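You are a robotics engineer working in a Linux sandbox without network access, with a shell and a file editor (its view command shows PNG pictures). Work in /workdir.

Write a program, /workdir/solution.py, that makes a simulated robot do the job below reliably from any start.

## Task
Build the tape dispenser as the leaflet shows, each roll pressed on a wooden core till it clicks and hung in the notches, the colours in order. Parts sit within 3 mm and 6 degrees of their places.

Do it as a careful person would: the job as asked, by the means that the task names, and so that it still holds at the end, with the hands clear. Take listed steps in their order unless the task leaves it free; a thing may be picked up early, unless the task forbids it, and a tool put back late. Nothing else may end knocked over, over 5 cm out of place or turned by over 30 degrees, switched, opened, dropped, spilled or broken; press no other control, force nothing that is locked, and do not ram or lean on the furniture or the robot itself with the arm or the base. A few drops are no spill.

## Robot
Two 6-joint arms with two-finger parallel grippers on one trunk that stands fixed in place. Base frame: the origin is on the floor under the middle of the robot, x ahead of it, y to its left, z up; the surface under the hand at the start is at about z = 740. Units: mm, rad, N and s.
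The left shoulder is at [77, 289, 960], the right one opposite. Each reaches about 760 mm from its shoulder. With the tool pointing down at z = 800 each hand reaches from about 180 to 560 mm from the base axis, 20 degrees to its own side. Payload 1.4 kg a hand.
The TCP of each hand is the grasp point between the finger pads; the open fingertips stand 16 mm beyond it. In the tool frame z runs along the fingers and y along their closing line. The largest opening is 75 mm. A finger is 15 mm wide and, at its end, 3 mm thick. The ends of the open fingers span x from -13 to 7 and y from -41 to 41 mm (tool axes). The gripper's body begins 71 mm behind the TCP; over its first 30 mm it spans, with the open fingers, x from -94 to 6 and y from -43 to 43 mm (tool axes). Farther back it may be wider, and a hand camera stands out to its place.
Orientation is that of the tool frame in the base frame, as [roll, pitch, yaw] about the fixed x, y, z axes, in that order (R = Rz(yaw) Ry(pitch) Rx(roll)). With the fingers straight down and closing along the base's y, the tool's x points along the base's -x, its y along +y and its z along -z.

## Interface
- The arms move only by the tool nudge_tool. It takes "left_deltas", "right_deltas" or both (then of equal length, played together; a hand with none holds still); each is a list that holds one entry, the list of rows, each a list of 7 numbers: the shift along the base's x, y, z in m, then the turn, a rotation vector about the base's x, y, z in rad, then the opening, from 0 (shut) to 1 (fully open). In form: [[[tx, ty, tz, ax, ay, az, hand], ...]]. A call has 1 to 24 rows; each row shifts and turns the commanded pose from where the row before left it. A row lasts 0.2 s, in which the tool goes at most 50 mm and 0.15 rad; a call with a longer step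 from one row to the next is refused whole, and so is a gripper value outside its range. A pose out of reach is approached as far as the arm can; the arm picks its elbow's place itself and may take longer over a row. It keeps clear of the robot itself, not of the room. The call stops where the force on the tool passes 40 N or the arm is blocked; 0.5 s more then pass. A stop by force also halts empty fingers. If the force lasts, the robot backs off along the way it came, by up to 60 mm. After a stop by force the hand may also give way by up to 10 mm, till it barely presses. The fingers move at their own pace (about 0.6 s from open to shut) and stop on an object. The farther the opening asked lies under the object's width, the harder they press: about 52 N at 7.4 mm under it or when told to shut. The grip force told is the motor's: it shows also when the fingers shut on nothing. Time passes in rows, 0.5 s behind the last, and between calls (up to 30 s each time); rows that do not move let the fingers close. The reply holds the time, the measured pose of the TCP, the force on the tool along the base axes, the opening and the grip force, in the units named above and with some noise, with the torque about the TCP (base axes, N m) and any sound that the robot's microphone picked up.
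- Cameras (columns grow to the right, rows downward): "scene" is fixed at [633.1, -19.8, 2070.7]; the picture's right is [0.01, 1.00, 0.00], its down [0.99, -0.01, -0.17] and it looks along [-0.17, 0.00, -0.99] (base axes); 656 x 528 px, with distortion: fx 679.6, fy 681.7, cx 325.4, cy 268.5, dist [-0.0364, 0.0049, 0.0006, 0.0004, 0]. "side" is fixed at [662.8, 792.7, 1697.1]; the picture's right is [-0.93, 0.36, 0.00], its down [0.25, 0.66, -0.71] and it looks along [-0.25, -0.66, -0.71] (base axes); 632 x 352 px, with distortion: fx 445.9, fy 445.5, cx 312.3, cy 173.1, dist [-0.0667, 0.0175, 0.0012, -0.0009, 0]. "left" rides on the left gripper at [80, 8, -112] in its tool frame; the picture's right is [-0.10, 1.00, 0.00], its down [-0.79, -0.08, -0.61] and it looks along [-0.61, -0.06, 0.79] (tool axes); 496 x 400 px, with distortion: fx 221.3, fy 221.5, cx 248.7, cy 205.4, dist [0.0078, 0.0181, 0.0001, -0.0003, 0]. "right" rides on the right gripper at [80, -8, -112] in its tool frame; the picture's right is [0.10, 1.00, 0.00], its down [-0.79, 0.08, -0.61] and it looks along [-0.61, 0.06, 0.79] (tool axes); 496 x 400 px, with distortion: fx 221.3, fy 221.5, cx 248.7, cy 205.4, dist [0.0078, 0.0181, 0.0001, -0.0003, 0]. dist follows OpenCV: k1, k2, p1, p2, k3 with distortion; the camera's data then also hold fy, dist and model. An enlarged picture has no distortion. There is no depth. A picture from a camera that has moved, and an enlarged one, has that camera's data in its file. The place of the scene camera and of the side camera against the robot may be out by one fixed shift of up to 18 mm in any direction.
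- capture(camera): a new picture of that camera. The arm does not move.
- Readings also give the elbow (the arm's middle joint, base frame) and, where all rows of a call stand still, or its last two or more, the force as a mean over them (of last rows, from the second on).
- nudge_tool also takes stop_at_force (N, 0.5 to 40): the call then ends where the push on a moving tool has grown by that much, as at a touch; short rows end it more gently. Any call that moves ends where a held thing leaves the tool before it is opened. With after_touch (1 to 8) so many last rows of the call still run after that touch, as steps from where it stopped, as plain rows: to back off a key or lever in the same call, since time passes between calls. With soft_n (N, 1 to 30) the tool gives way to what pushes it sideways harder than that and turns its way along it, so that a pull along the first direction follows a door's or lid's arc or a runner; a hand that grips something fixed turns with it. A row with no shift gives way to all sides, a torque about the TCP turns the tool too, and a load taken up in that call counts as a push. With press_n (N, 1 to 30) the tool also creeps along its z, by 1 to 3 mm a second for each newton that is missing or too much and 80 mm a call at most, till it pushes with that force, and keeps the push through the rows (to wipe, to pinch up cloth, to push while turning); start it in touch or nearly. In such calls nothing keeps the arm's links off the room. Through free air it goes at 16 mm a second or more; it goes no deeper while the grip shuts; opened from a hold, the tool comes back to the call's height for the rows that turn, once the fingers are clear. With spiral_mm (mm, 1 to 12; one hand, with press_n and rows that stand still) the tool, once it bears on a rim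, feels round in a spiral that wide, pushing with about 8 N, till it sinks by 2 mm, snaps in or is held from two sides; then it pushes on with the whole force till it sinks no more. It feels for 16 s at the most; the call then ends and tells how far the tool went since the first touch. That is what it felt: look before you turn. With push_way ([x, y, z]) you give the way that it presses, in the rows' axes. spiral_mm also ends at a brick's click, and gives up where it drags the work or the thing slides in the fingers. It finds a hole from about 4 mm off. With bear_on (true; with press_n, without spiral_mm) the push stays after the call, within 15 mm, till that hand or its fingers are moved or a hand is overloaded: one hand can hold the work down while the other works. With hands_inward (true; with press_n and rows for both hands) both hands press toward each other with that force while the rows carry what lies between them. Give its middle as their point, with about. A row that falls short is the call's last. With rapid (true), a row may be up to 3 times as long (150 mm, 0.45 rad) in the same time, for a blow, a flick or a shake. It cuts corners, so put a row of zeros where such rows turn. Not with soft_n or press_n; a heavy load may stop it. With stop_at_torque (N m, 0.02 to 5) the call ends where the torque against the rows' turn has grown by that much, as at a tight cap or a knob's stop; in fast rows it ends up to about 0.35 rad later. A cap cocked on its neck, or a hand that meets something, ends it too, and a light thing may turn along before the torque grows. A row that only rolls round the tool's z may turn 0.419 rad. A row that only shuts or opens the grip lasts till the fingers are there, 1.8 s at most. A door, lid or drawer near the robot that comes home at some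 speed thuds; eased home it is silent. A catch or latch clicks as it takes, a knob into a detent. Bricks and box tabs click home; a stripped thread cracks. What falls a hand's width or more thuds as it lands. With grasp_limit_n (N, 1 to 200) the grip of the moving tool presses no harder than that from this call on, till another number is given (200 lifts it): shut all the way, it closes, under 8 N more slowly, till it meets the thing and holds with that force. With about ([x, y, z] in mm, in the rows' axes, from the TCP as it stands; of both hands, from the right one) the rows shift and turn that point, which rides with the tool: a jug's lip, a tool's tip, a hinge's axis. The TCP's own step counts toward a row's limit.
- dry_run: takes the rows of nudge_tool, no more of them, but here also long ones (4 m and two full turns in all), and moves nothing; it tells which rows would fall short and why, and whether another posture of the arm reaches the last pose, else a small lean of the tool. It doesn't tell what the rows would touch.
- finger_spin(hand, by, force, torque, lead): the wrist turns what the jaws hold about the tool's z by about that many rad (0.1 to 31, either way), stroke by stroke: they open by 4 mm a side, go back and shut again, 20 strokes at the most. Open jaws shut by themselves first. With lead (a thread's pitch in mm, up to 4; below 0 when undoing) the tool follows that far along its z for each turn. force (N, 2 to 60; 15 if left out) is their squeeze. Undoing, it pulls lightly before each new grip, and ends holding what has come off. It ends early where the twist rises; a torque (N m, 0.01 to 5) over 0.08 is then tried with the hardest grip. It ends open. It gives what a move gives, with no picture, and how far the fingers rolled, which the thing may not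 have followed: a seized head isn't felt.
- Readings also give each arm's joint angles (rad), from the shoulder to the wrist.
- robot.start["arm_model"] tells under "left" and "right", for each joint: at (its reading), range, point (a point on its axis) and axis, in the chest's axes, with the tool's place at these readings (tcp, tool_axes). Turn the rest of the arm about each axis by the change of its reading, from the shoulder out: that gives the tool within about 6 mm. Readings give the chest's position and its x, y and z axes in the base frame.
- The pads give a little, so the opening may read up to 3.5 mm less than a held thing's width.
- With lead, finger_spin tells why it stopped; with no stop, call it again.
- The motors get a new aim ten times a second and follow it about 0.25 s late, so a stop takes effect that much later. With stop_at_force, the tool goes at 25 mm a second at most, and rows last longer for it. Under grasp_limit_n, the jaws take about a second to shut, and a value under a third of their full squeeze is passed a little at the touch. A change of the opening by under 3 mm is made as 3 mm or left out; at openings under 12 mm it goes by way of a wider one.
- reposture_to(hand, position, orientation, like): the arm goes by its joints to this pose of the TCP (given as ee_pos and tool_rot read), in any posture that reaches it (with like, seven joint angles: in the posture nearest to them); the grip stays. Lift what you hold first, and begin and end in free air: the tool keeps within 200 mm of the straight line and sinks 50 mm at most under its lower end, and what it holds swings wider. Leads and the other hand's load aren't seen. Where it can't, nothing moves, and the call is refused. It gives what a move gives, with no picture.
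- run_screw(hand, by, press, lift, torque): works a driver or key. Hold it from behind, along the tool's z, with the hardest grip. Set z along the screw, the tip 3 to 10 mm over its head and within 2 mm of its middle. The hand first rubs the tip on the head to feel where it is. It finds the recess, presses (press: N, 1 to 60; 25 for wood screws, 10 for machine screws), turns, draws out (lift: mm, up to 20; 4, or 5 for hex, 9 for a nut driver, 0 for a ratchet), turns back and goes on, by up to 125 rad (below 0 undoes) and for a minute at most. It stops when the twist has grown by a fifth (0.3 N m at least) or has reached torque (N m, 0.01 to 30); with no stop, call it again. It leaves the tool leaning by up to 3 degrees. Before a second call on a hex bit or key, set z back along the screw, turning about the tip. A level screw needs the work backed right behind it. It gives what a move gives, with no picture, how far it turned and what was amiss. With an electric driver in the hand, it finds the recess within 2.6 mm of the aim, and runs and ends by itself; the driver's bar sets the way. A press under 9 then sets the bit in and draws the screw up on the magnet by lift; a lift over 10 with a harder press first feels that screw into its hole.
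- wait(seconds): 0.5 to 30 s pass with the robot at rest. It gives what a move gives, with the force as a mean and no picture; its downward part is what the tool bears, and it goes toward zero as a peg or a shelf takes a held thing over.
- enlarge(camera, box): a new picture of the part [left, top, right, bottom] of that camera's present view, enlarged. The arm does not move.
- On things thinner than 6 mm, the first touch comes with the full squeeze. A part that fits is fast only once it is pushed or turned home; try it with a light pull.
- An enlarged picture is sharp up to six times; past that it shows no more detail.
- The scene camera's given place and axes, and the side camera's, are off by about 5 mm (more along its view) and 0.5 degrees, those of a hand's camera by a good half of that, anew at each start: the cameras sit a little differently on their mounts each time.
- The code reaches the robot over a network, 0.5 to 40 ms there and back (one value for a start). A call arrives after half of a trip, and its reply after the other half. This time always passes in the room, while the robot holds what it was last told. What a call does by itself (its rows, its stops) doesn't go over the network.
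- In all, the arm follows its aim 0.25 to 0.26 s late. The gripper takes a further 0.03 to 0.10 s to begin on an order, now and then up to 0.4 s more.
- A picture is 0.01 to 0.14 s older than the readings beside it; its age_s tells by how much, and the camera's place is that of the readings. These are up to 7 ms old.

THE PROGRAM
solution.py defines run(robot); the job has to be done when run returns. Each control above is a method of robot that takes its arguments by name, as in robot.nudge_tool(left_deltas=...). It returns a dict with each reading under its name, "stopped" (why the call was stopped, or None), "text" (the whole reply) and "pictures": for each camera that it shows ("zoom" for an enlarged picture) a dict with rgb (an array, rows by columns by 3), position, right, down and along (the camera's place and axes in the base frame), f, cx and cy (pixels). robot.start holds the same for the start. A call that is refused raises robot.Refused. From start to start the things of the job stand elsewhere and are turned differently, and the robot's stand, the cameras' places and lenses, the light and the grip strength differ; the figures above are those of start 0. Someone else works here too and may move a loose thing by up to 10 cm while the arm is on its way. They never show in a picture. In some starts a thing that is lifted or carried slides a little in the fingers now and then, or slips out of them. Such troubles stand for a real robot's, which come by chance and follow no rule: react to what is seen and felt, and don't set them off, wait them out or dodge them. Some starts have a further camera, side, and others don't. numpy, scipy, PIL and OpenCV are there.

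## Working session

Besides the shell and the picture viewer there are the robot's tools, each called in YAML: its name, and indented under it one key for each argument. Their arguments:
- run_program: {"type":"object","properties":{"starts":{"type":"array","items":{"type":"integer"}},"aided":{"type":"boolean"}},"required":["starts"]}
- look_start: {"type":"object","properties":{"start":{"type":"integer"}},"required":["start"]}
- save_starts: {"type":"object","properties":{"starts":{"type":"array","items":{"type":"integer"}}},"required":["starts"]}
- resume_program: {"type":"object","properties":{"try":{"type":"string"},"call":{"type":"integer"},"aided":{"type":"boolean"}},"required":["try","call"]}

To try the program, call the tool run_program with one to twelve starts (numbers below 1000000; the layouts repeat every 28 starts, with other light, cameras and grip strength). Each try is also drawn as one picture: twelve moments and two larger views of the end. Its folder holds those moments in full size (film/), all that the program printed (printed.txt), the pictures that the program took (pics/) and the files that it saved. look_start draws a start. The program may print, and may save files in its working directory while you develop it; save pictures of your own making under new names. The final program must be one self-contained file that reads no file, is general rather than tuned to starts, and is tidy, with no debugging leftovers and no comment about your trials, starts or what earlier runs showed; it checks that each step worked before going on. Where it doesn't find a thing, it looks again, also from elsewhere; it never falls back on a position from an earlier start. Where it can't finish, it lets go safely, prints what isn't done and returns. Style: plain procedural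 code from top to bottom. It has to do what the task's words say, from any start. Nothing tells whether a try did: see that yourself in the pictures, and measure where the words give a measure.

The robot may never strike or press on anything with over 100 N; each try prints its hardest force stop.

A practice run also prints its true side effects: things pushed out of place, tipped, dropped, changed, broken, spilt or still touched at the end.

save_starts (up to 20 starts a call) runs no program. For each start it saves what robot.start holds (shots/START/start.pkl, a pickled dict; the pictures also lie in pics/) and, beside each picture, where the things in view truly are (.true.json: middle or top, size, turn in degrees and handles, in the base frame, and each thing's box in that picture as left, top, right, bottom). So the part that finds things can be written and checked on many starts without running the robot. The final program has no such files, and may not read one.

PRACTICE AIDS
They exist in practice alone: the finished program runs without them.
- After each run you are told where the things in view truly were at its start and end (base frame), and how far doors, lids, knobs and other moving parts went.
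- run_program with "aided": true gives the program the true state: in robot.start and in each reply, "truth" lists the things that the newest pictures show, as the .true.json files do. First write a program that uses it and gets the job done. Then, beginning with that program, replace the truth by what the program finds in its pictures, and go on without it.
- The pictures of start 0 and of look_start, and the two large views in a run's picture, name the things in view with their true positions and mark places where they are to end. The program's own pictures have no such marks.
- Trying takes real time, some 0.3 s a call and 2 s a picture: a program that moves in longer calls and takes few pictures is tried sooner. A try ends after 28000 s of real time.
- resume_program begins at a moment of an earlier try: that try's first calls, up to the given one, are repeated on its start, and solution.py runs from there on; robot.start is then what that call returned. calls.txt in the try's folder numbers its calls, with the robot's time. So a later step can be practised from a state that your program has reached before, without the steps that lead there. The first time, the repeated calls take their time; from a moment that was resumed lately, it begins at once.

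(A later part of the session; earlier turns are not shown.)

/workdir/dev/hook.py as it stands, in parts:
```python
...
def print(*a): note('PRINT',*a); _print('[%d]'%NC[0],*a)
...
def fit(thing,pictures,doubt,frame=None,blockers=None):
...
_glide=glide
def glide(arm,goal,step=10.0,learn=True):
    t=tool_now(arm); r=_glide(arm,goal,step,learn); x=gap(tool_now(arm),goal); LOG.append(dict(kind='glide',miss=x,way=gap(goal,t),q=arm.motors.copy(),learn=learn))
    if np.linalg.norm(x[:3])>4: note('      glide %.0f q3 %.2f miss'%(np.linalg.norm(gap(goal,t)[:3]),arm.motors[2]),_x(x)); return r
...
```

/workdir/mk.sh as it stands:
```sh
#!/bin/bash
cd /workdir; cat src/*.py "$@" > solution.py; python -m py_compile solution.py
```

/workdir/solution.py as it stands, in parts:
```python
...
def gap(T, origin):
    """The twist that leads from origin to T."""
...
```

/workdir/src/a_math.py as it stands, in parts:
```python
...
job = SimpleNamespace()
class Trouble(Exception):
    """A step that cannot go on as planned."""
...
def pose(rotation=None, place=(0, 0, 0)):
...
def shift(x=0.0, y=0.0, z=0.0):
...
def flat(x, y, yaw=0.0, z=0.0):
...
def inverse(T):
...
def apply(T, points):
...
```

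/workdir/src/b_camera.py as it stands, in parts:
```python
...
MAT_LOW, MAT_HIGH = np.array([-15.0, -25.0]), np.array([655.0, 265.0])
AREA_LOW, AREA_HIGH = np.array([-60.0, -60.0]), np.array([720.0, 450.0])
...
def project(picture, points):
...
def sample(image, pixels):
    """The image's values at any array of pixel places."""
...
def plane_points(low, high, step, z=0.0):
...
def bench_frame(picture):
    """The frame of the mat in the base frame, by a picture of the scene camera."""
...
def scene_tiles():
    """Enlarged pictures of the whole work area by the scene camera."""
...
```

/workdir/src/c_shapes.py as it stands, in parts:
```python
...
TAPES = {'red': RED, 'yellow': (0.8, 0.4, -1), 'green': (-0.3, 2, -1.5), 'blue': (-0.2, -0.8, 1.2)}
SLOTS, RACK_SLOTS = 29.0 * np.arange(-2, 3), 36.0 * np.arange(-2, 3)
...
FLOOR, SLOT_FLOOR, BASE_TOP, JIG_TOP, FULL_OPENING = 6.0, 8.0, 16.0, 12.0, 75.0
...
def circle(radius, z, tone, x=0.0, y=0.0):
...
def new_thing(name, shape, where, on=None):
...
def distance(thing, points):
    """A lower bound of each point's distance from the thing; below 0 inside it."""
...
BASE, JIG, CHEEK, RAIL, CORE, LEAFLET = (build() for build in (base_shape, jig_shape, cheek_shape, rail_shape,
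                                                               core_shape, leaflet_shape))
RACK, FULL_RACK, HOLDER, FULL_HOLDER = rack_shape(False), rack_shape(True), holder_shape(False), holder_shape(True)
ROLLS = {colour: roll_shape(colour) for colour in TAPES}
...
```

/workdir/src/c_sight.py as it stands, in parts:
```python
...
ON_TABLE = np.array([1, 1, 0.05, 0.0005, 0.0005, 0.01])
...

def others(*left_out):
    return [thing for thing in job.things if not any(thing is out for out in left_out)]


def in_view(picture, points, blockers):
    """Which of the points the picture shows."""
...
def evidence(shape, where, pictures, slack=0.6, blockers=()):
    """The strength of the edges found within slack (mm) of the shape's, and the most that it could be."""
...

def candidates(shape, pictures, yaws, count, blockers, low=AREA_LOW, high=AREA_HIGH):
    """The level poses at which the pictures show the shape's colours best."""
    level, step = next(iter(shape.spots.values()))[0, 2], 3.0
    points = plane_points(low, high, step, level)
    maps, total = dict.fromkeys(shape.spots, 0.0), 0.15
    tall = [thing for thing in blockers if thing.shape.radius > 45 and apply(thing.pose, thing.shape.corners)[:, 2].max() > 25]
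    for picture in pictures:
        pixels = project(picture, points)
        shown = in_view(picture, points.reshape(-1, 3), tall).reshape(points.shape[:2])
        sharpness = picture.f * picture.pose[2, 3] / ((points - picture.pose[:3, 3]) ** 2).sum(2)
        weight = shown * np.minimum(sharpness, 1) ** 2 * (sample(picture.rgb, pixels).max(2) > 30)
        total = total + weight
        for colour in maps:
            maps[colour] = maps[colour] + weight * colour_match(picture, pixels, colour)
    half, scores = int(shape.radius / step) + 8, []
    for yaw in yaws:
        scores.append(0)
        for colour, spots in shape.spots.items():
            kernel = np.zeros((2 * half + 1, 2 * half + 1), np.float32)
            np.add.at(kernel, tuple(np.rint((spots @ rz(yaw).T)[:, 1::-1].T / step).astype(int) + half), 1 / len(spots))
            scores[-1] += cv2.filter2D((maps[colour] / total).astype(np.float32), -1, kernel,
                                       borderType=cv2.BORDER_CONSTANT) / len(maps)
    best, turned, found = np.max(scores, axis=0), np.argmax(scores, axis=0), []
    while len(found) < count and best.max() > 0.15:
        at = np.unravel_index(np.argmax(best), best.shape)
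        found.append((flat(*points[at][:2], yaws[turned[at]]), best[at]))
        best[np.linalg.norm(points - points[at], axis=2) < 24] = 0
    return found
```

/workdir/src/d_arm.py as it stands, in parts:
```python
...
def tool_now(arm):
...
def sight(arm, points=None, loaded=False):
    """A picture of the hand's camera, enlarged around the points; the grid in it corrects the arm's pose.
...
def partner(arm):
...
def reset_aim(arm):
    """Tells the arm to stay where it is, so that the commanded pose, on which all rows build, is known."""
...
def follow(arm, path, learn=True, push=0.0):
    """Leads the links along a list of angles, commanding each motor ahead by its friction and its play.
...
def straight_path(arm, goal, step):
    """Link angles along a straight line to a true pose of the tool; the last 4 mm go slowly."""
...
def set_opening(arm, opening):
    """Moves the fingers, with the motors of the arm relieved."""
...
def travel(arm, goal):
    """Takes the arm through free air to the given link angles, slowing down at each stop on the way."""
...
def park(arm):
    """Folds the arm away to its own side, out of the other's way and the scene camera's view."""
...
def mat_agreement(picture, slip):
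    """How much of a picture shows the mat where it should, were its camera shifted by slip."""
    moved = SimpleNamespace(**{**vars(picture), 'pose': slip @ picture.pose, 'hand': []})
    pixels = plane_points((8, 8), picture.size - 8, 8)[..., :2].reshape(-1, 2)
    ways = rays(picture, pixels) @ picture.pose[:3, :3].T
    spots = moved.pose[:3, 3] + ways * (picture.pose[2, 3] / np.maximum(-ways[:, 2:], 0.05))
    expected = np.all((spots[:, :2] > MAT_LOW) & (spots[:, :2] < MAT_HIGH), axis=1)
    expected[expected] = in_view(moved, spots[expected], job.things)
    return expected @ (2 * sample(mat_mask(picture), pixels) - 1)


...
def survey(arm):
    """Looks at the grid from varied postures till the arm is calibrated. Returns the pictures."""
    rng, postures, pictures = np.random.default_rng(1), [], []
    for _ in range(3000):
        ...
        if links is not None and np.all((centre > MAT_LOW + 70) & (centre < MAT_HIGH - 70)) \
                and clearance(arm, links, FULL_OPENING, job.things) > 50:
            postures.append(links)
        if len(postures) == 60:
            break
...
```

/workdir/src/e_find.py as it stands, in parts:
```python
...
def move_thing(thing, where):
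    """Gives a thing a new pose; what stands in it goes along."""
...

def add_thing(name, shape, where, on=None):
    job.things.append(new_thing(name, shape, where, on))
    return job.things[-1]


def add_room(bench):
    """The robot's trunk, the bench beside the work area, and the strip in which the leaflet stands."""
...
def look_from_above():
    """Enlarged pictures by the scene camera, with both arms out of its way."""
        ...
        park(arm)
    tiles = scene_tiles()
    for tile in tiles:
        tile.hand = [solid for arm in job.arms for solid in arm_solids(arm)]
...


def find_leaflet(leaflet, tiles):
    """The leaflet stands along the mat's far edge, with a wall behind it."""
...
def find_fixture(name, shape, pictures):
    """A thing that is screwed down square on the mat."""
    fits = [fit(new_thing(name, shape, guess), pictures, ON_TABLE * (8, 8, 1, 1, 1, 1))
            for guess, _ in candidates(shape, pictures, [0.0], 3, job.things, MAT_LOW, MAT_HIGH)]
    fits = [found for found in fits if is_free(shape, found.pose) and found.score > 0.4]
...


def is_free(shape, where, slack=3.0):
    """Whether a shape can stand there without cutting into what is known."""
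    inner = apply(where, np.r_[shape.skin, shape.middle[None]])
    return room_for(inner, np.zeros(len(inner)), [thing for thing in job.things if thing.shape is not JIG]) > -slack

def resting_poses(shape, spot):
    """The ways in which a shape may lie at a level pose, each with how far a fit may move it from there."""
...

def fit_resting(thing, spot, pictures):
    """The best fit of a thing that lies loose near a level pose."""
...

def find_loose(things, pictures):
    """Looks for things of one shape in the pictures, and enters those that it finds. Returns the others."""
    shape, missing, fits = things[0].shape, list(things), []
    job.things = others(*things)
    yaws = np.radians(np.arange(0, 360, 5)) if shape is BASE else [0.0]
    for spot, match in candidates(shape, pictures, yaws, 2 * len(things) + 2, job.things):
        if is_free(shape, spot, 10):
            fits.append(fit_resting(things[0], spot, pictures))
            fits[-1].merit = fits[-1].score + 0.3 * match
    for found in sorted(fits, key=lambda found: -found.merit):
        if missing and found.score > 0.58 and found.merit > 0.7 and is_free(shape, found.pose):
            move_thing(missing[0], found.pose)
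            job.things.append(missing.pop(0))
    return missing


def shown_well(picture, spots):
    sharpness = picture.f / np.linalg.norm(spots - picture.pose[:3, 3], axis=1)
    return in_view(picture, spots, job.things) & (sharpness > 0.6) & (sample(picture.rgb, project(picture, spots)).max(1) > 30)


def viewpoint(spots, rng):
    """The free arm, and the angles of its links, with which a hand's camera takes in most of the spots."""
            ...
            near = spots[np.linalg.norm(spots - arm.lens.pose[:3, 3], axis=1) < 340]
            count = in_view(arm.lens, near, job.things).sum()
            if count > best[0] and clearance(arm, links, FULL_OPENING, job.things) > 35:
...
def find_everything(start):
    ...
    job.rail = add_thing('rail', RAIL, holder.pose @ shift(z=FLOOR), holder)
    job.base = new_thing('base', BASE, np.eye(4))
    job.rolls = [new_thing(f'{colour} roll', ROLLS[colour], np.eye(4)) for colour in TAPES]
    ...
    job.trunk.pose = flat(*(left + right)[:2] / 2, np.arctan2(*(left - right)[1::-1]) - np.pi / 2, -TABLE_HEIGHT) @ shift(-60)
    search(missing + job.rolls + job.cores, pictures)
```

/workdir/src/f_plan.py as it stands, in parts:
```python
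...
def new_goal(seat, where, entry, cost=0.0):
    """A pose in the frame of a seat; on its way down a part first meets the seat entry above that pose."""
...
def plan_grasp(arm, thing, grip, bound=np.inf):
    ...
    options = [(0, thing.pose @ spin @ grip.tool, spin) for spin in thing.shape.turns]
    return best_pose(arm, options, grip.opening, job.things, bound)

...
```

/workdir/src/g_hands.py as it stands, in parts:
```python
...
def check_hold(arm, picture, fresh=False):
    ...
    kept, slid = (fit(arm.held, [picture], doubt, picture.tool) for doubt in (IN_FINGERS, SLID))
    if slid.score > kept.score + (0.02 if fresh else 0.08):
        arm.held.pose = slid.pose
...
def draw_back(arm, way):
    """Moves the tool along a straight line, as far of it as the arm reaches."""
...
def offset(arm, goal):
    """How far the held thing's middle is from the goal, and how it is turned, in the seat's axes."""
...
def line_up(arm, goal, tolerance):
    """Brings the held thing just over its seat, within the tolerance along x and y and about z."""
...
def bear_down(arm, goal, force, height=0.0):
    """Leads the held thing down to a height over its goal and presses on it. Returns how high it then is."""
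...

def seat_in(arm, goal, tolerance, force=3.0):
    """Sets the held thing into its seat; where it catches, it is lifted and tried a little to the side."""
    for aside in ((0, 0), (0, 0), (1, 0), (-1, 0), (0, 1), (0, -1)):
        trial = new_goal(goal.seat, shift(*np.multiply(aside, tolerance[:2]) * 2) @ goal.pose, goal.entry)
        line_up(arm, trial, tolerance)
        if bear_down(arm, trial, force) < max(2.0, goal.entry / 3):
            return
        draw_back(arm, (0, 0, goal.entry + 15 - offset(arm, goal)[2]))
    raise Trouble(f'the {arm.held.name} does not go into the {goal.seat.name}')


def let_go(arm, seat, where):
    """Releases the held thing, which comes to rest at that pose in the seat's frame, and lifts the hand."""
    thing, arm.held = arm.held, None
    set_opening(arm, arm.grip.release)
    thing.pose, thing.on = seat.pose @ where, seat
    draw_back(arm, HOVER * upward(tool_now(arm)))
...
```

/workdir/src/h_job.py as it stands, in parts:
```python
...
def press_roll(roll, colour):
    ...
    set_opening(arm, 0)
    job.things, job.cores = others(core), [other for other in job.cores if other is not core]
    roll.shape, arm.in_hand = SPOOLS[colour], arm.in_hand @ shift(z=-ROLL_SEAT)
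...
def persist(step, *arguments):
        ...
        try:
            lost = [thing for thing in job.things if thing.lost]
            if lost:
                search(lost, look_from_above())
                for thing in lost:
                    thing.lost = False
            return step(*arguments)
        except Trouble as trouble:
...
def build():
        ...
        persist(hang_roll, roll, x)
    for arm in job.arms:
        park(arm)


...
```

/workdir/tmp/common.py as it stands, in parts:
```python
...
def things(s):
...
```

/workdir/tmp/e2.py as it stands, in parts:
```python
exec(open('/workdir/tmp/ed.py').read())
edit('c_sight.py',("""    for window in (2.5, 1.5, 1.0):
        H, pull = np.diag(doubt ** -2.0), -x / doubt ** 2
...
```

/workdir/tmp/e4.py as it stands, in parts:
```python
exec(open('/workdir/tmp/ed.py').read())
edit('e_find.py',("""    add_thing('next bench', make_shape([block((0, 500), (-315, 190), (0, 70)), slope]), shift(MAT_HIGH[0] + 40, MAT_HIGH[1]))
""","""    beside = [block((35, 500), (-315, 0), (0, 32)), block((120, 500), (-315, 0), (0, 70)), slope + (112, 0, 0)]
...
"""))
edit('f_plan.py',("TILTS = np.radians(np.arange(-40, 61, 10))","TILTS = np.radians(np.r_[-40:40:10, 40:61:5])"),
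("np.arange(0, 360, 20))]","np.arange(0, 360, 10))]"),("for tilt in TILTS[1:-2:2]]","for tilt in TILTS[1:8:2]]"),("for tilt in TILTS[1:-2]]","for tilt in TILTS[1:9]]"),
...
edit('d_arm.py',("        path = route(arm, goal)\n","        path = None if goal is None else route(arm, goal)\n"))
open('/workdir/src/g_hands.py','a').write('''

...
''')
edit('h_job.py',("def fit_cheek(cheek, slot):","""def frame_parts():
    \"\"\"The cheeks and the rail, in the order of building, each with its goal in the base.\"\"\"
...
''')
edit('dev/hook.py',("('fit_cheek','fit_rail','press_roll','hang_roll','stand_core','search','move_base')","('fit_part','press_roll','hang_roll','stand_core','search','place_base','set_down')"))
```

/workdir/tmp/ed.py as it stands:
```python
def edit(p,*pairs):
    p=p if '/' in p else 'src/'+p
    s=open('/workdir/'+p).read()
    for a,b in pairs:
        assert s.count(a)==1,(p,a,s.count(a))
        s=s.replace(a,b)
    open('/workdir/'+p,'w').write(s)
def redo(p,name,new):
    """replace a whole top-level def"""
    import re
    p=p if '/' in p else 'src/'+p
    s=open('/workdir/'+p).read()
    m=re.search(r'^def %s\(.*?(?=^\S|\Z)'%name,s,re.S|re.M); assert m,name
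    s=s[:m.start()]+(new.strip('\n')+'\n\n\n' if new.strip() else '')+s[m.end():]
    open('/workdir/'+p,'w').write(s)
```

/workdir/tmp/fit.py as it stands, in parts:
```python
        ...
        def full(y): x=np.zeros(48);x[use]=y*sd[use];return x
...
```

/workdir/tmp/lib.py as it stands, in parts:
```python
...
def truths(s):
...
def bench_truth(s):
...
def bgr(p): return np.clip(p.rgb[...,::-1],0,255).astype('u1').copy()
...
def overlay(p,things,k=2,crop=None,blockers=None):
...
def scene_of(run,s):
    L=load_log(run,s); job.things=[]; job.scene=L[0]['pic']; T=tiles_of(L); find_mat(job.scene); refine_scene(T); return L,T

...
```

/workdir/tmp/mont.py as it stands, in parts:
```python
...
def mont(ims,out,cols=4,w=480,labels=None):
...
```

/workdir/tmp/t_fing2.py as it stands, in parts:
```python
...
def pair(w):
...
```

```bash
cd /workdir && cat > tmp/e5.py <<'E'
exec(open('/workdir/tmp/ed.py').read())
redo('e_find.py','fit_resting','''
def sharpness(picture, spots):
    """The pixels per mm with which a picture shows the spots; 0 where they are hidden."""
    return in_view(picture, spots, job.things) * picture.f / np.linalg.norm(spots - picture.pose[:3, 3], axis=1)


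def fit_resting(thing, spot, pictures):
    """The best fit of a thing that lies loose near a level pose, to all pictures or else to one of the sharpest."""
    skin, fits = apply(spot, thing.shape.skin + (0, 0, 8)), []
    sharpest = sorted(pictures, key=lambda picture: -sharpness(picture, skin).sum())
    for views in (pictures, sharpest[:1], sharpest[1:2]):
        for guess, doubt in resting_poses(thing.shape, spot):
            centre = apply(guess, thing.shape.middle)
            fits.append(fit(new_thing(thing.name, thing.shape, guess), views, doubt, shift(*centre), others(thing)))
            fits[-1].score -= 0.06 * (guess[2, 2] < 0.99) + 0.05 * (views is not pictures)
            if fits[-1].score > 0.85:
                break
        if not 0.35 < max(found.score for found in fits) < 0.62:
            break
    return max(fits, key=lambda found: found.score)
''')
redo('e_find.py','shown_well','''
def shown_well(picture, spots):
    return (sharpness(picture, spots) > 0.6) & (sample(picture.rgb, project(picture, spots)).max(1) > 30)
''')
edit('g_hands.py',("if slid.score > kept.score + (0.02 if fresh else 0.08):","if slid.score > kept.score + (0.05 if fresh else 0.1) + 0.005 * np.linalg.norm(slid.x[:3]):"))
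redo('g_hands.py','seat_in','''
def seat_in(arm, goal, tolerance, force=3.0):
    """Sets the held thing into its seat; where it catches, it is lifted and tried a little to the side.

    A slanting hand that bears on an edge slips forward, so it aims short.
    """
    for short, aside in ((1.8, (0, 0)), (3, (0, 0)), (1.8, (1, 0)), (1.8, (-1, 0)), (5, (0, 0)), (1, (0, 1)), (1, (0, -1))):
        forward = (goal.pose @ inverse(arm.in_hand))[:2, 2]
        aim = 2 * np.multiply(aside, tolerance[:2]) - (short - 1.8 * (force == 0)) * forward
        trial = new_goal(goal.seat, shift(*aim) @ goal.pose, goal.entry)
        line_up(arm, trial, tolerance)
        if bear_down(arm, trial, force) < max(2.0, goal.entry / 3):
            return
        draw_back(arm, (0, 0, goal.entry + 15 - offset(arm, goal)[2]))
    raise Trouble(f'the {arm.held.name} does not go into the {goal.seat.name}')
''')
E
python tmp/e5.py
cat > tmp/t_find2.py <<'E'
exec(open('/workdir/tmp/lib.py').read())
run=sys.argv[1]
for s in [int(a) for a in sys.argv[2:]]:
    t0=time.time(); L,T=scene_of(run,s); bench=bench_frame(job.scene); lf=add_room(bench)
    find_leaflet(lf,T)
    job.jig=find_fixture('jig',JIG,T); rack=find_fixture('rack',FULL_RACK,T); holder=find_fixture('holder',FULL_HOLDER,T)
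    base=new_thing('base',BASE,np.eye(4)); m=find_loose([base],T)
    P=T+[e['pic'] for e in L if e['kind']=='sight' and e['pic'].support and e['bench'] is None]
    t1=time.time()
    for c in TAPES: m+=find_loose([new_thing(c,ROLLS[c],np.eye(4))],P)
    m+=find_loose([new_thing('core',CORE,np.eye(4)) for _ in range(4)],P)
    I=inverse(bench_truth(s)); TR=[(t['name'],apply(I,t['centre']),t) for t in truths(s)]
    o=[]
    for t in job.things[4:]:
        c=apply(t.pose,t.shape.middle); k=[x for x in TR if t.name in x[0] and('base' in x[0])==(t.name=='base')]
        if k:
            x=min(k,key=lambda x:np.linalg.norm(x[1]-c)); o.append('%s %.1f%s'%(t.name,np.linalg.norm(x[1]-c),' t%d/%d'%(np.degrees(np.arccos(min(t.pose[2,2],1))),x[2]['tilt']) if x[2]['tilt'] or t.pose[2,2]<.99 else ''))
    print(s,len(P),'%.0f+%.0fs'%(t1-t0,time.time()-t1),' '.join(o),'MISSING',[t.name for t in m],flush=True)
E
(python tmp/t_find2.py 027 123 112 113 114 115 & python tmp/t_find2.py 027 116 119 121 125 128 129; wait)
```

```text
Traceback (most recent call last):
  File "/workdir/tmp/t_find2.py", line 4, in <module>
    t0=time.time(); L,T=scene_of(run,s); bench=bench_frame(job.scene); lf=add_room(bench)
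                        ~~~~~~~~^^^^^^^
  File "<string>", line 52, in scene_of
KeyError: 'pic'
Traceback (most recent call last):
  File "/workdir/tmp/t_find2.py", line 4, in <module>
    t0=time.time(); L,T=scene_of(run,s); bench=bench_frame(job.scene); lf=add_room(bench)
                        ~~~~~~~~^^^^^^^
  File "<string>", line 52, in scene_of
KeyError: 'pic'
```

```bash
cd /workdir && sed -i "s/L=load_log(run,s); job.things=\[\]; job.scene=L\[0\]\['pic'\]; T=tiles_of(L)/L=load_log(run,s); job.things=[]; job.scene=[e for e in L if e['kind']=='scene'][0]['pic']; T=tiles_of(L)/" tmp/lib.py && (python tmp/t_find2.py 027 123 112 113 114 115 & python tmp/t_find2.py 027 116 119 121 125 128 129; wait)
```

```text
116 23 15+91s base 0.5 red 0.9 yellow 0.9 green 1.1 blue 0.8 core 2.1 core 1.2 core 0.9 t28/30 MISSING ['core']
123 38 13+141s base 0.7 red 1.1 yellow 0.7 green 1.0 blue 1.0 core 1.1 core 0.6 core 0.8 t27/29 MISSING ['core']
119 22 12+77s base 0.3 red 1.3 yellow 1.2 green 0.5 blue 1.1 core 0.9 core 0.9 core 1.2 core 0.7 MISSING []
112 22 10+79s base 0.4 red 0.5 yellow 1.2 green 0.7 blue 0.6 core 1.1 core 0.6 core 0.8 core 0.3 MISSING []
121 22 11+80s base 0.4 red 1.0 yellow 1.1 green 0.8 blue 1.2 core 0.8 core 0.2 core 1.2 core 1.2 MISSING []
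113 22 13+73s base 0.9 red 0.9 yellow 1.0 green 0.6 blue 1.1 core 1.1 core 0.6 core 0.6 core 0.9 MISSING []
125 22 11+75s base 0.3 red 0.9 yellow 1.3 green 0.9 blue 1.2 core 0.9 core 0.4 core 0.5 core 0.8 MISSING []
114 22 10+66s base 0.3 red 0.6 yellow 1.1 green 0.6 blue 0.8 core 0.4 core 0.6 core 0.6 t26/28 core 1.4 MISSING []
128 22 10+74s base 0.7 red 1.4 yellow 1.0 green 0.8 blue 1.0 core 0.5 core 0.7 core 0.3 core 0.7 MISSING []
115 22 12+78s base 0.6 red 0.9 yellow 0.9 green 1.0 blue 0.4 core 0.8 core 0.9 core 0.8 core 1.0 MISSING []
129 22 10+52s base 0.4 red 0.6 yellow 1.1 green 0.8 blue 0.8 core 0.6 core 0.7 core 0.7 core 0.5 MISSING []
```

```bash
cd /workdir && cat > tmp/t_find3.py <<'E'
exec(open('/workdir/tmp/lib.py').read())
run=sys.argv[1]; s=int(sys.argv[2])
L,T=scene_of(run,s); bench=bench_frame(job.scene); lf=add_room(bench)
find_leaflet(lf,T)
job.jig=find_fixture('jig',JIG,T)
P=T+[e['pic'] for e in L if e['kind']=='sight' and e['pic'].support and e['bench'] is None]
I=inverse(bench_truth(s)); TR=[(apply(I,t['centre']),t['tilt']) for t in truths(s) if 'core' in t['name']]
print(TR)
C=candidates(CORE,P,[0.0],10,job.things); print([(c[0][:2,3].round(),round(c[1],2),is_free(CORE,c[0],10)) for c in C])
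c=max(TR,key=lambda t:t[0][1])[0] if len(sys.argv)<4 else TR[int(sys.argv[3])][0]
spot=min(C,key=lambda k:np.linalg.norm(k[0][:2,3]-c[:2]))[0]
skin=apply(spot,CORE.skin+(0,0,8)); S=sorted(P,key=lambda p:-sharpness(p,skin).sum()); ims=[]
th=new_thing('core',CORE,spot)
f=fit(th,P,ON_TABLE*4,shift(*apply(spot,CORE.middle))); print('all',f.score,f.seen,apply(f.pose,CORE.middle)-c)
for p in S[:6]:
    f=fit(th,[p],ON_TABLE*4,shift(*apply(spot,CORE.middle))); print(p.n,sharpness(p,skin).mean().round(2),round(f.score,2),round(f.seen),apply(f.pose,CORE.middle)-c)
    t=new_thing('core',CORE,f.pose); ims.append(overlay(p,[t],4,t))
mont(ims,'tmp/a%d.png'%s,6,260,[p.n for p in S[:6]])
E
(python tmp/t_find3.py 027 123 > tmp/o1 & python tmp/t_find3.py 027 116 > tmp/o2; wait); cat tmp/o1 tmp/o2
```

```text
[(array([529.47, 109.6 ,  16.  ]), 29), (array([356.93, 221.32,  14.  ]), 0), (array([123.59,   2.12,  14.  ]), 0), (array([592.4 , 367.69,  14.  ]), 0)]
[(array([180., 204.]), np.float32(0.77), np.True_), (array([180., 180.]), np.float32(0.74), np.True_), (array([366., 216.]), np.float32(0.74), np.True_), (array([528., 108.]), np.float32(0.73), np.True_), (array([180., 156.]), np.float32(0.71), np.True_), (array([126.,   3.]), np.float32(0.67), np.True_), (array([ 36., 168.]), np.float32(0.61), np.True_), (array([ 39., 228.]), np.float32(0.6), np.True_), (array([  3., 228.]), np.float32(0.6), np.True_), (array([ 81., 222.]), np.float32(0.6), np.True_)]
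all 0.6136437700778196 989.2196031910358 [ -63.73 -256.12    0.32]
7 1.91 0.54 114 [ -64.33 -256.23    0.  ]
11 1.64 0.57 114 [ -64.48 -256.33    0.  ]
8 1.51 0.58 114 [ -64.35 -256.5     0.  ]
125 0.96 0.48 52 [ -62.61 -257.52   -0.  ]
40 0.94 0.67 49 [ -64.19 -261.61   -0.  ]
134 0.92 0.59 43 [ -67.28 -258.76    0.  ]
[(array([596.64, 393.15,  14.  ]), 0), (array([597.35, 328.8 ,  14.  ]), 0), (array([486.33,  -1.42,  14.  ]), 0), (array([529.47, 109.6 ,  16.  ]), 30)]
[(array([597., 324.]), np.float32(0.84), np.True_), (array([183., 195.]), np.float32(0.71), np.True_), (array([183., 165.]), np.float32(0.69), np.True_), (array([147., 207.]), np.float32(0.67), np.True_), (array([531., 108.]), np.float32(0.64), np.True_), (array([144., 177.]), np.float32(0.63), np.True_), (array([144., 153.]), np.float32(0.62), np.True_), (array([-48., 156.]), np.float32(0.62), np.True_), (array([114., 159.]), np.float32(0.61), np.True_), (array([111., 210.]), np.float32(0.6), np.True_)]
all 0.7618008462526565 353.0730835927355 [ -1.22 -65.2   -0.05]
12 1.59 0.74 123 [ -1.08 -65.07   0.  ]
11 1.22 0.74 106 [ -1.27 -65.28   0.  ]
9 1.07 0.72 82 [ -1.31 -65.16   0.  ]
54 0.54 0.5 25 [ -2.16 -66.57  -0.  ]
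61 0.27 0.18 4 [ -2.33 -64.63   0.01]
27 0.24 0.19 5 [ -2.13 -65.4   -0.  ]
```

View /workdir/tmp/a123.png

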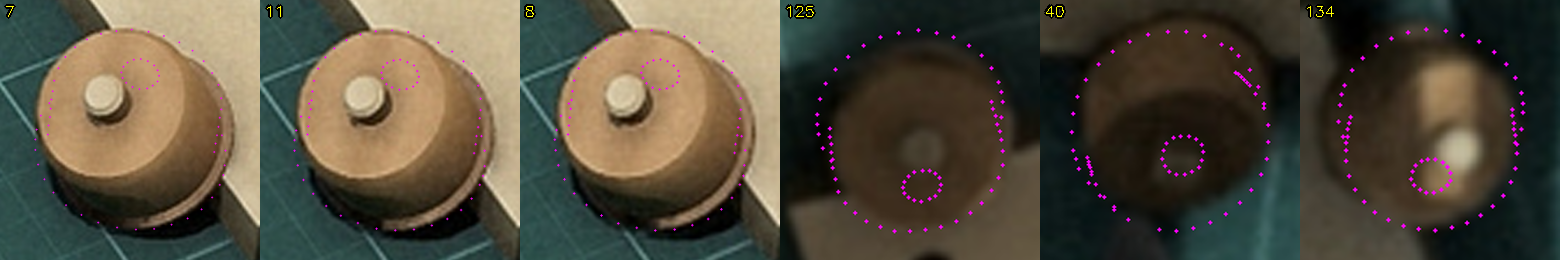

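```bash
cd /workdir && cat > tmp/e5.py <<'E'
exec(open('/workdir/tmp/ed.py').read())
edit('c_sight.py',("def candidates(shape, pictures, yaws, count, blockers, low=AREA_LOW, high=AREA_HIGH):\n    \"\"\"The level poses at which the pictures show the shape's colours best.\"\"\"",
"def candidates(shape, pictures, yaws, low=AREA_LOW, high=AREA_HIGH):\n    \"\"\"Yields the level poses at which the pictures show the shape's colours, the best first, each with its match.\"\"\""),
("for thing in blockers if thing.shape.radius > 45","for thing in job.things if thing.shape.radius > 45"),
("""    best, turned, found = np.max(scores, axis=0), np.argmax(scores, axis=0), []
    while len(found) < count and best.max() > 0.15:
        at = np.unravel_index(np.argmax(best), best.shape)
        found.append((flat(*points[at][:2], yaws[turned[at]]), best[at]))
        best[np.linalg.norm(points - points[at], axis=2) < 24] = 0
    return found
""","""    best, turned = np.max(scores, axis=0), np.argmax(scores, axis=0)
    while best.max() > 0.15:
        at = np.unravel_index(np.argmax(best), best.shape)
        yield flat(*points[at][:2], yaws[turned[at]]), best[at]
        best[np.linalg.norm(points - points[at], axis=2) < 24] = 0
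"""))
edit('e_find.py',("for guess, _ in candidates(shape, pictures, [0.0], 3, job.things, MAT_LOW, MAT_HIGH)]","for guess, _ in itertools.islice(candidates(shape, pictures, [0.0], MAT_LOW, MAT_HIGH), 3)]"),
("""    for spot, match in candidates(shape, pictures, yaws, 2 * len(things) + 2, job.things):
        if is_free(shape, spot, 10):
            fits.append(fit_resting(things[0], spot, pictures))
            fits[-1].merit = fits[-1].score + 0.3 * match
""","""    for spot, match in candidates(shape, pictures, yaws):
        if len(fits) < 2 * len(things) + 2 and is_free(shape, spot, 10):
            fits.append(fit_resting(things[0], spot, pictures))
            fits[-1].merit = fits[-1].score + 0.3 * match
"""))
edit('tmp/t_find2.py',("    base=new_thing","    rack.shape, holder.shape = RACK, HOLDER; [add_thing('cheek', CHEEK, rack.pose @ shift(x, 0, FLOOR), rack) for x in RACK_SLOTS]; add_thing('rail', RAIL, holder.pose @ shift(z=FLOOR), holder)\n    base=new_thing"),("job.things[4:]","job.things[13:]"))
edit('tmp/t_find3.py',("P=T+[e","rack=find_fixture('rack',FULL_RACK,T);rack.shape=RACK; [add_thing('cheek', CHEEK, rack.pose @ shift(x, 0, FLOOR), rack) for x in RACK_SLOTS]\nP=T+[e"),("C=candidates(CORE,P,[0.0],10,job.things);","C=[c for c in candidates(CORE,P,[0.0]) if is_free(CORE,c[0],10)][:14];"),(",is_free(CORE,c[0],10)) for",") for"))
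E
python tmp/e5.py; (python tmp/t_find3.py 027 123 > tmp/o1 & python tmp/t_find3.py 027 116 > tmp/o2; wait); cat tmp/o1 tmp/o2 | sed 's/array//g; s/np.float32//g'
```

```text
[(([529.47, 109.6 ,  16.  ]), 29), (([356.93, 221.32,  14.  ]), 0), (([123.59,   2.12,  14.  ]), 0), (([592.4 , 367.69,  14.  ]), 0)]
[(([366., 216.]), (0.74)), (([528., 108.]), (0.73)), (([126.,   3.]), (0.67)), (([594., 363.]), (0.48)), (([195., 177.]), (0.41)), (([183., 153.]), (0.4)), (([195., 201.]), (0.39)), (([528., 132.]), (0.31)), (([147., 147.]), (0.31)), (([120., -60.]), (0.3)), (([111., 144.]), (0.28)), (([ 51., 150.]), (0.28)), (([549., 120.]), (0.28)), (([342., 213.]), (0.28))]
all 0.5007108721228215 473.71203857550745 [-0.13 -0.15 -0.1 ]
11 1.48 0.19 126 [0.07 0.29 0.01]
76 0.85 0.56 43 [ 1.13 -0.92  0.  ]
94 0.81 0.55 40 [-0.36  0.41 -0.  ]
79 0.66 0.54 28 [-0.22 -0.13  0.01]
19 0.61 0.6 31 [ 0.65 -2.37  0.  ]
10 0.59 0.17 26 [ 5.13 -2.63 -0.  ]
[(([596.64, 393.15,  14.  ]), 0), (([597.35, 328.8 ,  14.  ]), 0), (([486.33,  -1.42,  14.  ]), 0), (([529.47, 109.6 ,  16.  ]), 30)]
[(([597., 324.]), (0.84)), (([531., 108.]), (0.64)), (([-48., 156.]), (0.62)), (([-48., 180.]), (0.56)), (([-48., 132.]), (0.56)), (([183., 183.]), (0.54)), (([573., 315.]), (0.53)), (([480.,   0.]), (0.52)), (([183., 207.]), (0.51)), (([147., 180.]), (0.47)), (([111., 174.]), (0.45)), (([183., 159.]), (0.43)), (([-45., 204.]), (0.43)), (([-51., 108.]), (0.42))]
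all 0.7618008462526565 353.0730835927355 [ -1.22 -65.2   -0.05]
12 1.59 0.74 123 [ -1.08 -65.07   0.  ]
11 1.22 0.74 106 [ -1.27 -65.28   0.  ]
9 1.07 0.72 82 [ -1.31 -65.16   0.  ]
54 0.54 0.5 25 [ -2.16 -66.57  -0.  ]
61 0.27 0.18 4 [ -2.33 -64.63   0.01]
27 0.24 0.19 5 [ -2.13 -65.4   -0.  ]
```

View /workdir/tmp/a123.png

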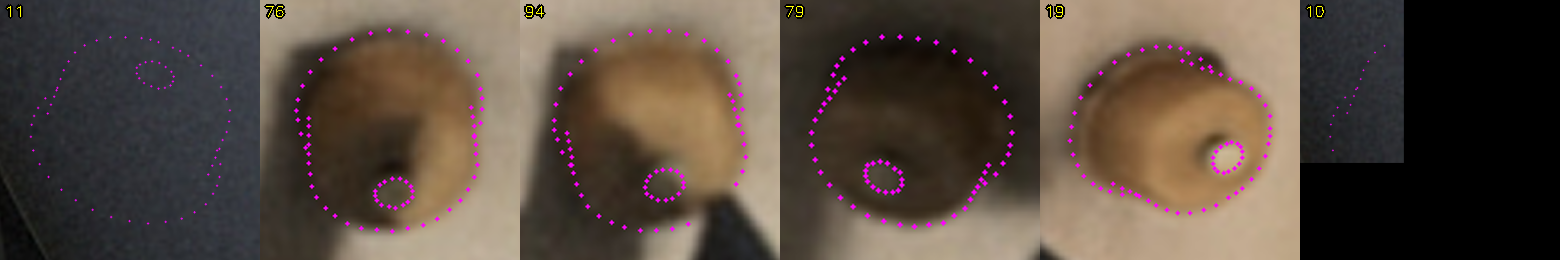

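```bash
cd /workdir && python - <<'E'
exec(open('/workdir/tmp/lib.py').read())
ims=[]
for s in (123,116):
    L,T=scene_of('027',s); im=bgr(job.scene); print(job.scene.pose[:3,3])
    for P in ((592,368,14),(597,393,14)):
        q=project(job.scene,np.array([P],float))[0]; cv2.circle(im,tuple(int(v) for v in q),8,(255,0,255),1)
    ims.append(im)
mont(ims,'tmp/a.png',2,640,[123,116])
E
```

```text
[ 980.3  -238.35  735.3 ]
[-172.36 -345.01  795.51]
```

View /workdir/tmp/a.png

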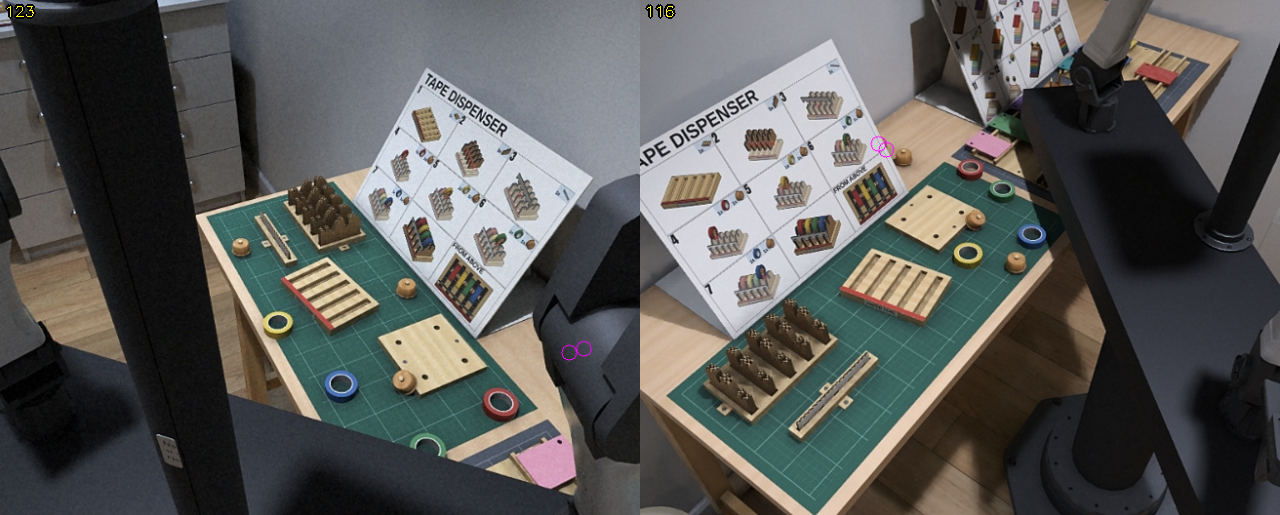

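```bash
cd /workdir && cat > tmp/e5.py <<'E'
exec(open('/workdir/tmp/ed.py').read())
redo('e_find.py','sharpness','')
redo('e_find.py','fit_resting','''
def fit_resting(shape, spot, pictures):
    """The best fit of a shape that lies loose near a level pose, judged by those pictures that show it best."""
    fits = []
    for guess, doubt in resting_poses(shape, spot):
        fits.append(fit(new_thing('', shape, guess), pictures, doubt, shift(*apply(guess, shape.middle))))
        each = [evidence(shape, fits[-1].pose, [picture], blockers=job.things) for picture in pictures]
        found, expected = np.cumsum(sorted(each, key=lambda pair: -pair[0] / (pair[1] + 5)), axis=0).T
        fits[-1].score = (found / (expected + 25)).max() - 0.06 * (guess[2, 2] < 0.99)
        if fits[-1].score > 0.8:
            break
    return max(fits, key=lambda found: found.score)
''')
redo('e_find.py','find_loose','''
def find_loose(things, pictures):
    """Looks for lost things of one shape in the pictures and enters those found. Returns the doubtful sightings."""
    shape, fits = things[0].shape, []
    yaws = np.radians(np.arange(0, 360, 5)) if shape is BASE else [0.0]
    for spot, match in candidates(shape, pictures, yaws):
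        if len(fits) < 2 * len(things) + 2 and is_free(shape, spot, 10):
            fits.append(fit_resting(shape, spot, pictures))
            fits[-1].merit = fits[-1].score + 0.3 * match
    fits.sort(key=lambda found: -found.merit)
    for thing in things:
        found = next((found for found in fits if found.score > 0.6 and found.merit > 0.75 and is_free(shape, found.pose)), None)
        if found:
            move_thing(thing, found.pose)
            thing.lost = False
    doubtful = [found for found in fits if found.score > 0.42 and is_free(shape, found.pose)]
    return [apply(found.pose, shape.corners) for found in doubtful] if any(thing.lost for thing in things) else []
''')
redo('e_find.py','shown_well','''
def shown_well(picture, spots):
    sharpness = picture.f / np.linalg.norm(spots - picture.pose[:3, 3], axis=1)
    return in_view(picture, spots, others()) & (sharpness > 0.6) & (sample(picture.rgb, project(picture, spots)).max(1) > 30)
''')
redo('e_find.py','search','''
def search(pictures):
    """Finds the lost things in the pictures; else the hands look at doubtful sightings and where little is shown."""
    rng, pictures, examined = np.random.default_rng(job.searches), list(pictures), [np.full(3, np.inf)]
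    job.searches += 1
    spots = plane_points(AREA_LOW + 30, AREA_HIGH - 20, 20, 5).reshape(-1, 3)
    spots = spots[np.min([distance(thing, spots) for thing in others()], axis=0) > 12]
    looks = sum(shown_well(picture, spots) * 1.0 for picture in pictures)
    for _ in range(10):
        lost, doubtful = [thing for thing in job.things if thing.lost], []
        for shape in {id(thing.shape): thing.shape for thing in lost}.values():
            doubtful += find_loose([thing for thing in lost if thing.shape is shape], pictures)
        if not any(thing.lost for thing in lost):
            return
        doubtful = [points for points in doubtful if np.linalg.norm(examined - points.mean(0), axis=1).min() > 20]
        for points in doubtful[:1] + [None] * 2:
            dark = (looks <= np.percentile(looks, 12)) & (points is None)
            arm, links = viewpoint(spots[dark] if points is None else points, rng)
            if arm:
                park(partner(arm))
                set_opening(arm, FULL_OPENING)
                travel(arm, links)
                pictures.append(sight(arm, points))
                looks = looks + shown_well(pictures[-1], spots)
            looks = looks + 0.3 * dark
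        examined += [points.mean(0) for points in doubtful[:1]]
    raise Trouble('not found: ' + ', '.join(thing.name for thing in job.things if thing.lost))
''')
edit('c_sight.py',('''def others(*left_out):
    return [thing for thing in job.things if not any(thing is out for out in left_out)]''','''def others(*left_out):
    """The things whose places are known, but for these."""
    return [thing for thing in job.things
            if not (thing.lost or thing.on and thing.on.lost or any(thing is out for out in left_out))]'''),
("for thing in job.things if thing.shape.radius > 45","for thing in others() if thing.shape.radius > 45"))
s=open('src/e_find.py').read()
s=s.replace("[thing for thing in job.things if thing.shape is not JIG]","[thing for thing in others() if thing.shape is not JIG]")
s=s.replace("[picture], blockers=job.things)","[picture], blockers=others())").replace("in_view(arm.lens, near, job.things)","in_view(arm.lens, near, others())").replace("FULL_OPENING, job.things)","FULL_OPENING, others())")
s=s.replace("    tiles = scene_tiles()\n    refine_scene","    tiles = look_from_above()\n    refine_scene")
a=s.index("    job.base = new_thing('base'"); b=s.index("    for arm in job.arms:\n        park(partner(arm))\n        pictures += survey")
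s=s[:a]+'''    job.base = add_thing('base', BASE)
    job.rolls = [add_thing(f'{colour} roll', ROLLS[colour]) for colour in TAPES]
    job.cores = [add_thing('core', CORE) for _ in TAPES]
    find_loose([job.base], tiles)
    pictures = list(tiles)
'''+s[b:]
s=s.replace("search(missing + job.rolls + job.cores, pictures)","search(pictures)")
s=s.replace('''def add_thing(name, shape, where, on=None):
    job.things.append(new_thing(name, shape, where, on))
''','''def add_thing(name, shape, where=None, on=None):
    """Enters a thing; without a pose, as one that has yet to be found."""
    job.things.append(new_thing(name, shape, np.eye(4) if where is None else where, on))
    job.things[-1].lost = where is None
''')
open('src/e_find.py','w').write(s)
s=open('src/d_arm.py').read()
s=s.replace("spots[expected], job.things)","spots[expected], others())").replace("FULL_OPENING, job.things)","FULL_OPENING, others())"); open('src/d_arm.py','w').write(s)
edit('f_plan.py',("grip.opening, job.things, bound","grip.opening, others(), bound"))
edit('h_job.py',('''            lost = [thing for thing in job.things if thing.lost]
            if lost:
                search(lost, look_from_above())
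                for thing in lost:
                    thing.lost = False
''','''            if any(thing.lost for thing in job.things):
                search(look_from_above())
'''),("job.things, job.cores = others(core), [other for other in job.cores if other is not core]","job.things, job.cores = ([thing for thing in things if thing is not core] for things in (job.things, job.cores))"))
E
python tmp/e5.py; grep -n "job.things" src/*.py | cut -c1-150
cat > tmp/t_find2.py <<'E'
exec(open('/workdir/tmp/lib.py').read())
run=sys.argv[1]
_fr=fit_resting; FR=[]
def fit_resting(*a): f=_fr(*a); FR.append((a[0],f)); return f
for s in [int(a) for a in sys.argv[2:]]:
    t0=time.time(); L,T=scene_of(run,s); bench=bench_frame(job.scene); lf=add_room(bench); FR.clear()
    find_leaflet(lf,T)
    job.jig=find_fixture('jig',JIG,T); rack=find_fixture('rack',FULL_RACK,T); holder=find_fixture('holder',FULL_HOLDER,T)
    rack.shape, holder.shape = RACK, HOLDER; [add_thing('cheek', CHEEK, rack.pose @ shift(x, 0, FLOOR), rack) for x in RACK_SLOTS]; add_thing('rail', RAIL, holder.pose @ shift(z=FLOOR), holder)
    n=len(job.things); find_loose([add_thing('base',BASE)],T)
    P=T+[e['pic'] for e in L if e['kind']=='sight' and e['pic'].support and e['bench'] is None][:17]
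    t1=time.time(); D=[]
    for c in TAPES: D+=find_loose([add_thing(c,ROLLS[c])],P)
    D+=find_loose([add_thing('core',CORE) for _ in range(4)],P)
    I=inverse(bench_truth(s)); TR=[(t['name'],apply(I,t['centre']),t) for t in truths(s)]
    o=[]
    for t in others()[n:]:
        c=apply(t.pose,t.shape.middle); k=[x for x in TR if t.name in x[0] and('base' in x[0])==(t.name=='base')]
        if k:
            x=min(k,key=lambda x:np.linalg.norm(x[1]-c)); o.append('%.1f%s'%(np.linalg.norm(x[1]-c),'t%d/%d'%(np.degrees(np.arccos(min(t.pose[2,2],1))),x[2]['tilt']) if x[2]['tilt'] or t.pose[2,2]<.99 else ''))
    acc=[f for sh,f in FR if any(t.pose is f.pose for t in job.things)]; rej=[f for sh,f in FR if not any(t.pose is f.pose for t in job.things) and is_free(sh,f.pose)]
    print(s,len(P),'%.0f+%.0fs'%(t1-t0,time.time()-t1),' '.join(o),'| min acc %.2f/%.2f'%(min(f.score for f in acc),min(f.merit for f in acc)),'rej',[('%.2f/%.2f'%(f.score,f.merit)) for f in sorted(rej,key=lambda f:-f.merit)[:2]],'MISSING',[t.name for t in job.things if t.lost],[d.mean(0)[:2].round() for d in D],flush=True)
E
(python tmp/t_find2.py 027 123 112 113 114 115 & python tmp/t_find2.py 027 116 119 121 125 128 129; wait)
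```

```text
src/c_sight.py:13:    return [thing for thing in job.things
src/e_find.py:9:    for other in job.things:
src/e_find.py:17:    job.things.append(new_thing(name, shape, np.eye(4) if where is None else where, on))
src/e_find.py:18:    job.things[-1].lost = where is None
src/e_find.py:19:    return job.things[-1]
src/e_find.py:24:    job.things = []
src/e_find.py:141:        lost, doubtful = [thing for thing in job.things if thing.lost], []
src/e_find.py:158:    raise Trouble('not found: ' + ', '.join(thing.name for thing in job.things if thing.lost))
src/e_find.py:163:    job.scene, job.things, job.searches = prepare(start['pictures']['scene']), [], 0
src/h_job.py:36:    kept, total = [(thing, thing.pose) for thing in job.things], 0.0
src/h_job.py:116:    job.things, job.cores = ([thing for thing in things if thing is not core] for things in (job.things, job.cores))
src/h_job.py:134:            if any(thing.lost for thing in job.things):
116 23 14+61s 0.5 0.9 0.9 1.1 0.8 2.1 1.2 0.9t28/30 | min acc 0.74/0.94 rej ['0.75/0.97', '0.67/0.89'] MISSING ['core'] []
123 23 11+67s 0.7 0.8 0.7 1.0 1.1 0.7 0.8 0.9t26/29 | min acc 0.74/0.95 rej ['0.72/0.95', '0.68/0.91'] MISSING ['core'] []
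112 22 12+50s 0.4 0.5 1.2 0.7 0.6 1.1 0.6 0.3 0.8 | min acc 0.77/0.93 rej ['0.73/0.93', '0.70/0.90'] MISSING [] []
119 22 8+58s 0.3 1.3 1.2 0.5 1.1 0.9 0.9 1.2 0.7 | min acc 0.62/0.82 rej ['0.68/0.91', '0.67/0.89'] MISSING [] []
121 22 12+58s 0.4 1.0 1.1 0.8 1.2 0.8 1.2 0.2 1.2 | min acc 0.73/0.99 rej ['0.71/0.92', '0.67/0.88'] MISSING [] []
113 22 12+60s 0.9 0.9 1.0 0.6 1.1 1.1 0.6 0.6 0.9 | min acc 0.72/0.97 rej ['0.73/0.95', '0.68/0.90'] MISSING [] []
125 22 8+60s 0.3 0.9 1.3 0.9 1.2 0.9 0.4 0.5 0.8 | min acc 0.67/0.92 rej ['0.68/0.90', '0.67/0.87'] MISSING [] []
114 22 9+61s 0.3 0.6 1.1 0.6 0.8 0.4 0.6 0.6t26/28 1.4 | min acc 0.68/0.91 rej ['0.71/0.93', '0.69/0.91'] MISSING [] []
128 22 13+58s 0.7 1.4 1.0 0.8 1.0 0.5 0.3 0.7 0.7 | min acc 0.72/0.95 rej ['0.66/0.86', '0.66/0.85'] MISSING [] []
115 22 13+64s 0.6 0.9 0.9 1.0 0.4 0.8 0.9 0.8 | min acc 0.80/1.00 rej ['0.72/0.93', '0.67/0.87'] MISSING ['core'] [array([571., 339.])]
129 22 9+48s 0.4 0.6 1.1 0.8 0.8 0.6 0.7 0.7 0.5 | min acc 0.78/1.03 rej ['0.74/0.98', '0.72/0.93'] MISSING [] []
```

```bash
cd /workdir && sed -i 's/and is_free(sh,f.pose)\]/and is_free(sh,f.pose) and sh is not BASE]/' tmp/t_find2.py && (python tmp/t_find2.py 027 123 112 113 114 115 & python tmp/t_find2.py 027 116 119 121 125 128 129; wait) | cut -d'|' -f2
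```

```text
 min acc 0.74/0.94 rej ['0.30/0.49', '0.31/0.48'] MISSING ['core'] []
 min acc 0.74/0.95 rej ['0.22/0.32'] MISSING ['core'] []
 min acc 0.77/0.93 rej ['0.35/0.49', '0.31/0.46'] MISSING [] []
 min acc 0.62/0.82 rej ['0.22/0.34'] MISSING [] []
 min acc 0.72/0.97 rej ['0.36/0.58', '0.34/0.54'] MISSING [] []
 min acc 0.73/0.99 rej ['0.34/0.56', '0.35/0.55'] MISSING [] []
 min acc 0.67/0.92 rej [] MISSING [] []
 min acc 0.68/0.91 rej [] MISSING [] []
 min acc 0.72/0.95 rej ['0.22/0.37'] MISSING [] []
 min acc 0.80/1.00 rej ['0.58/0.77'] MISSING ['core'] [array([571., 339.])]
 min acc 0.78/1.03 rej [] MISSING [] []
```

```bash
cd /workdir && cat > tmp/e5.py <<'E'
exec(open('/workdir/tmp/ed.py').read())
edit('e_find.py',("found.score > 0.6 and found.merit > 0.75","found.score > 0.55 and found.merit > 0.7"),("found.score > 0.42 and","found.score > 0.4 and"))
redo('d_arm.py','glide','''
def glide(arm, goal, step=10.0):
    """Moves the tool along a straight line to a true pose."""
    follow(arm, straight_path(arm, goal, step))
    if np.linalg.norm(gap(tool_now(arm), goal)[:3]) > 7:
        reset_aim(arm)
''')
edit('dev/hook.py',("def glide(arm,goal,step=10.0,learn=True):","def glide(arm,goal,step=10.0):"),("r=_glide(arm,goal,step,learn)","r=_glide(arm,goal,step)"),(",learn=learn))","))"))
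E
python tmp/e5.py; grep -n "glide(" src/*.py | grep -i "false\|learn"; ./mk.sh dev/hook.py; python -m pyflakes solution.py 2>/dev/null | head
```

```text
(no output)
```

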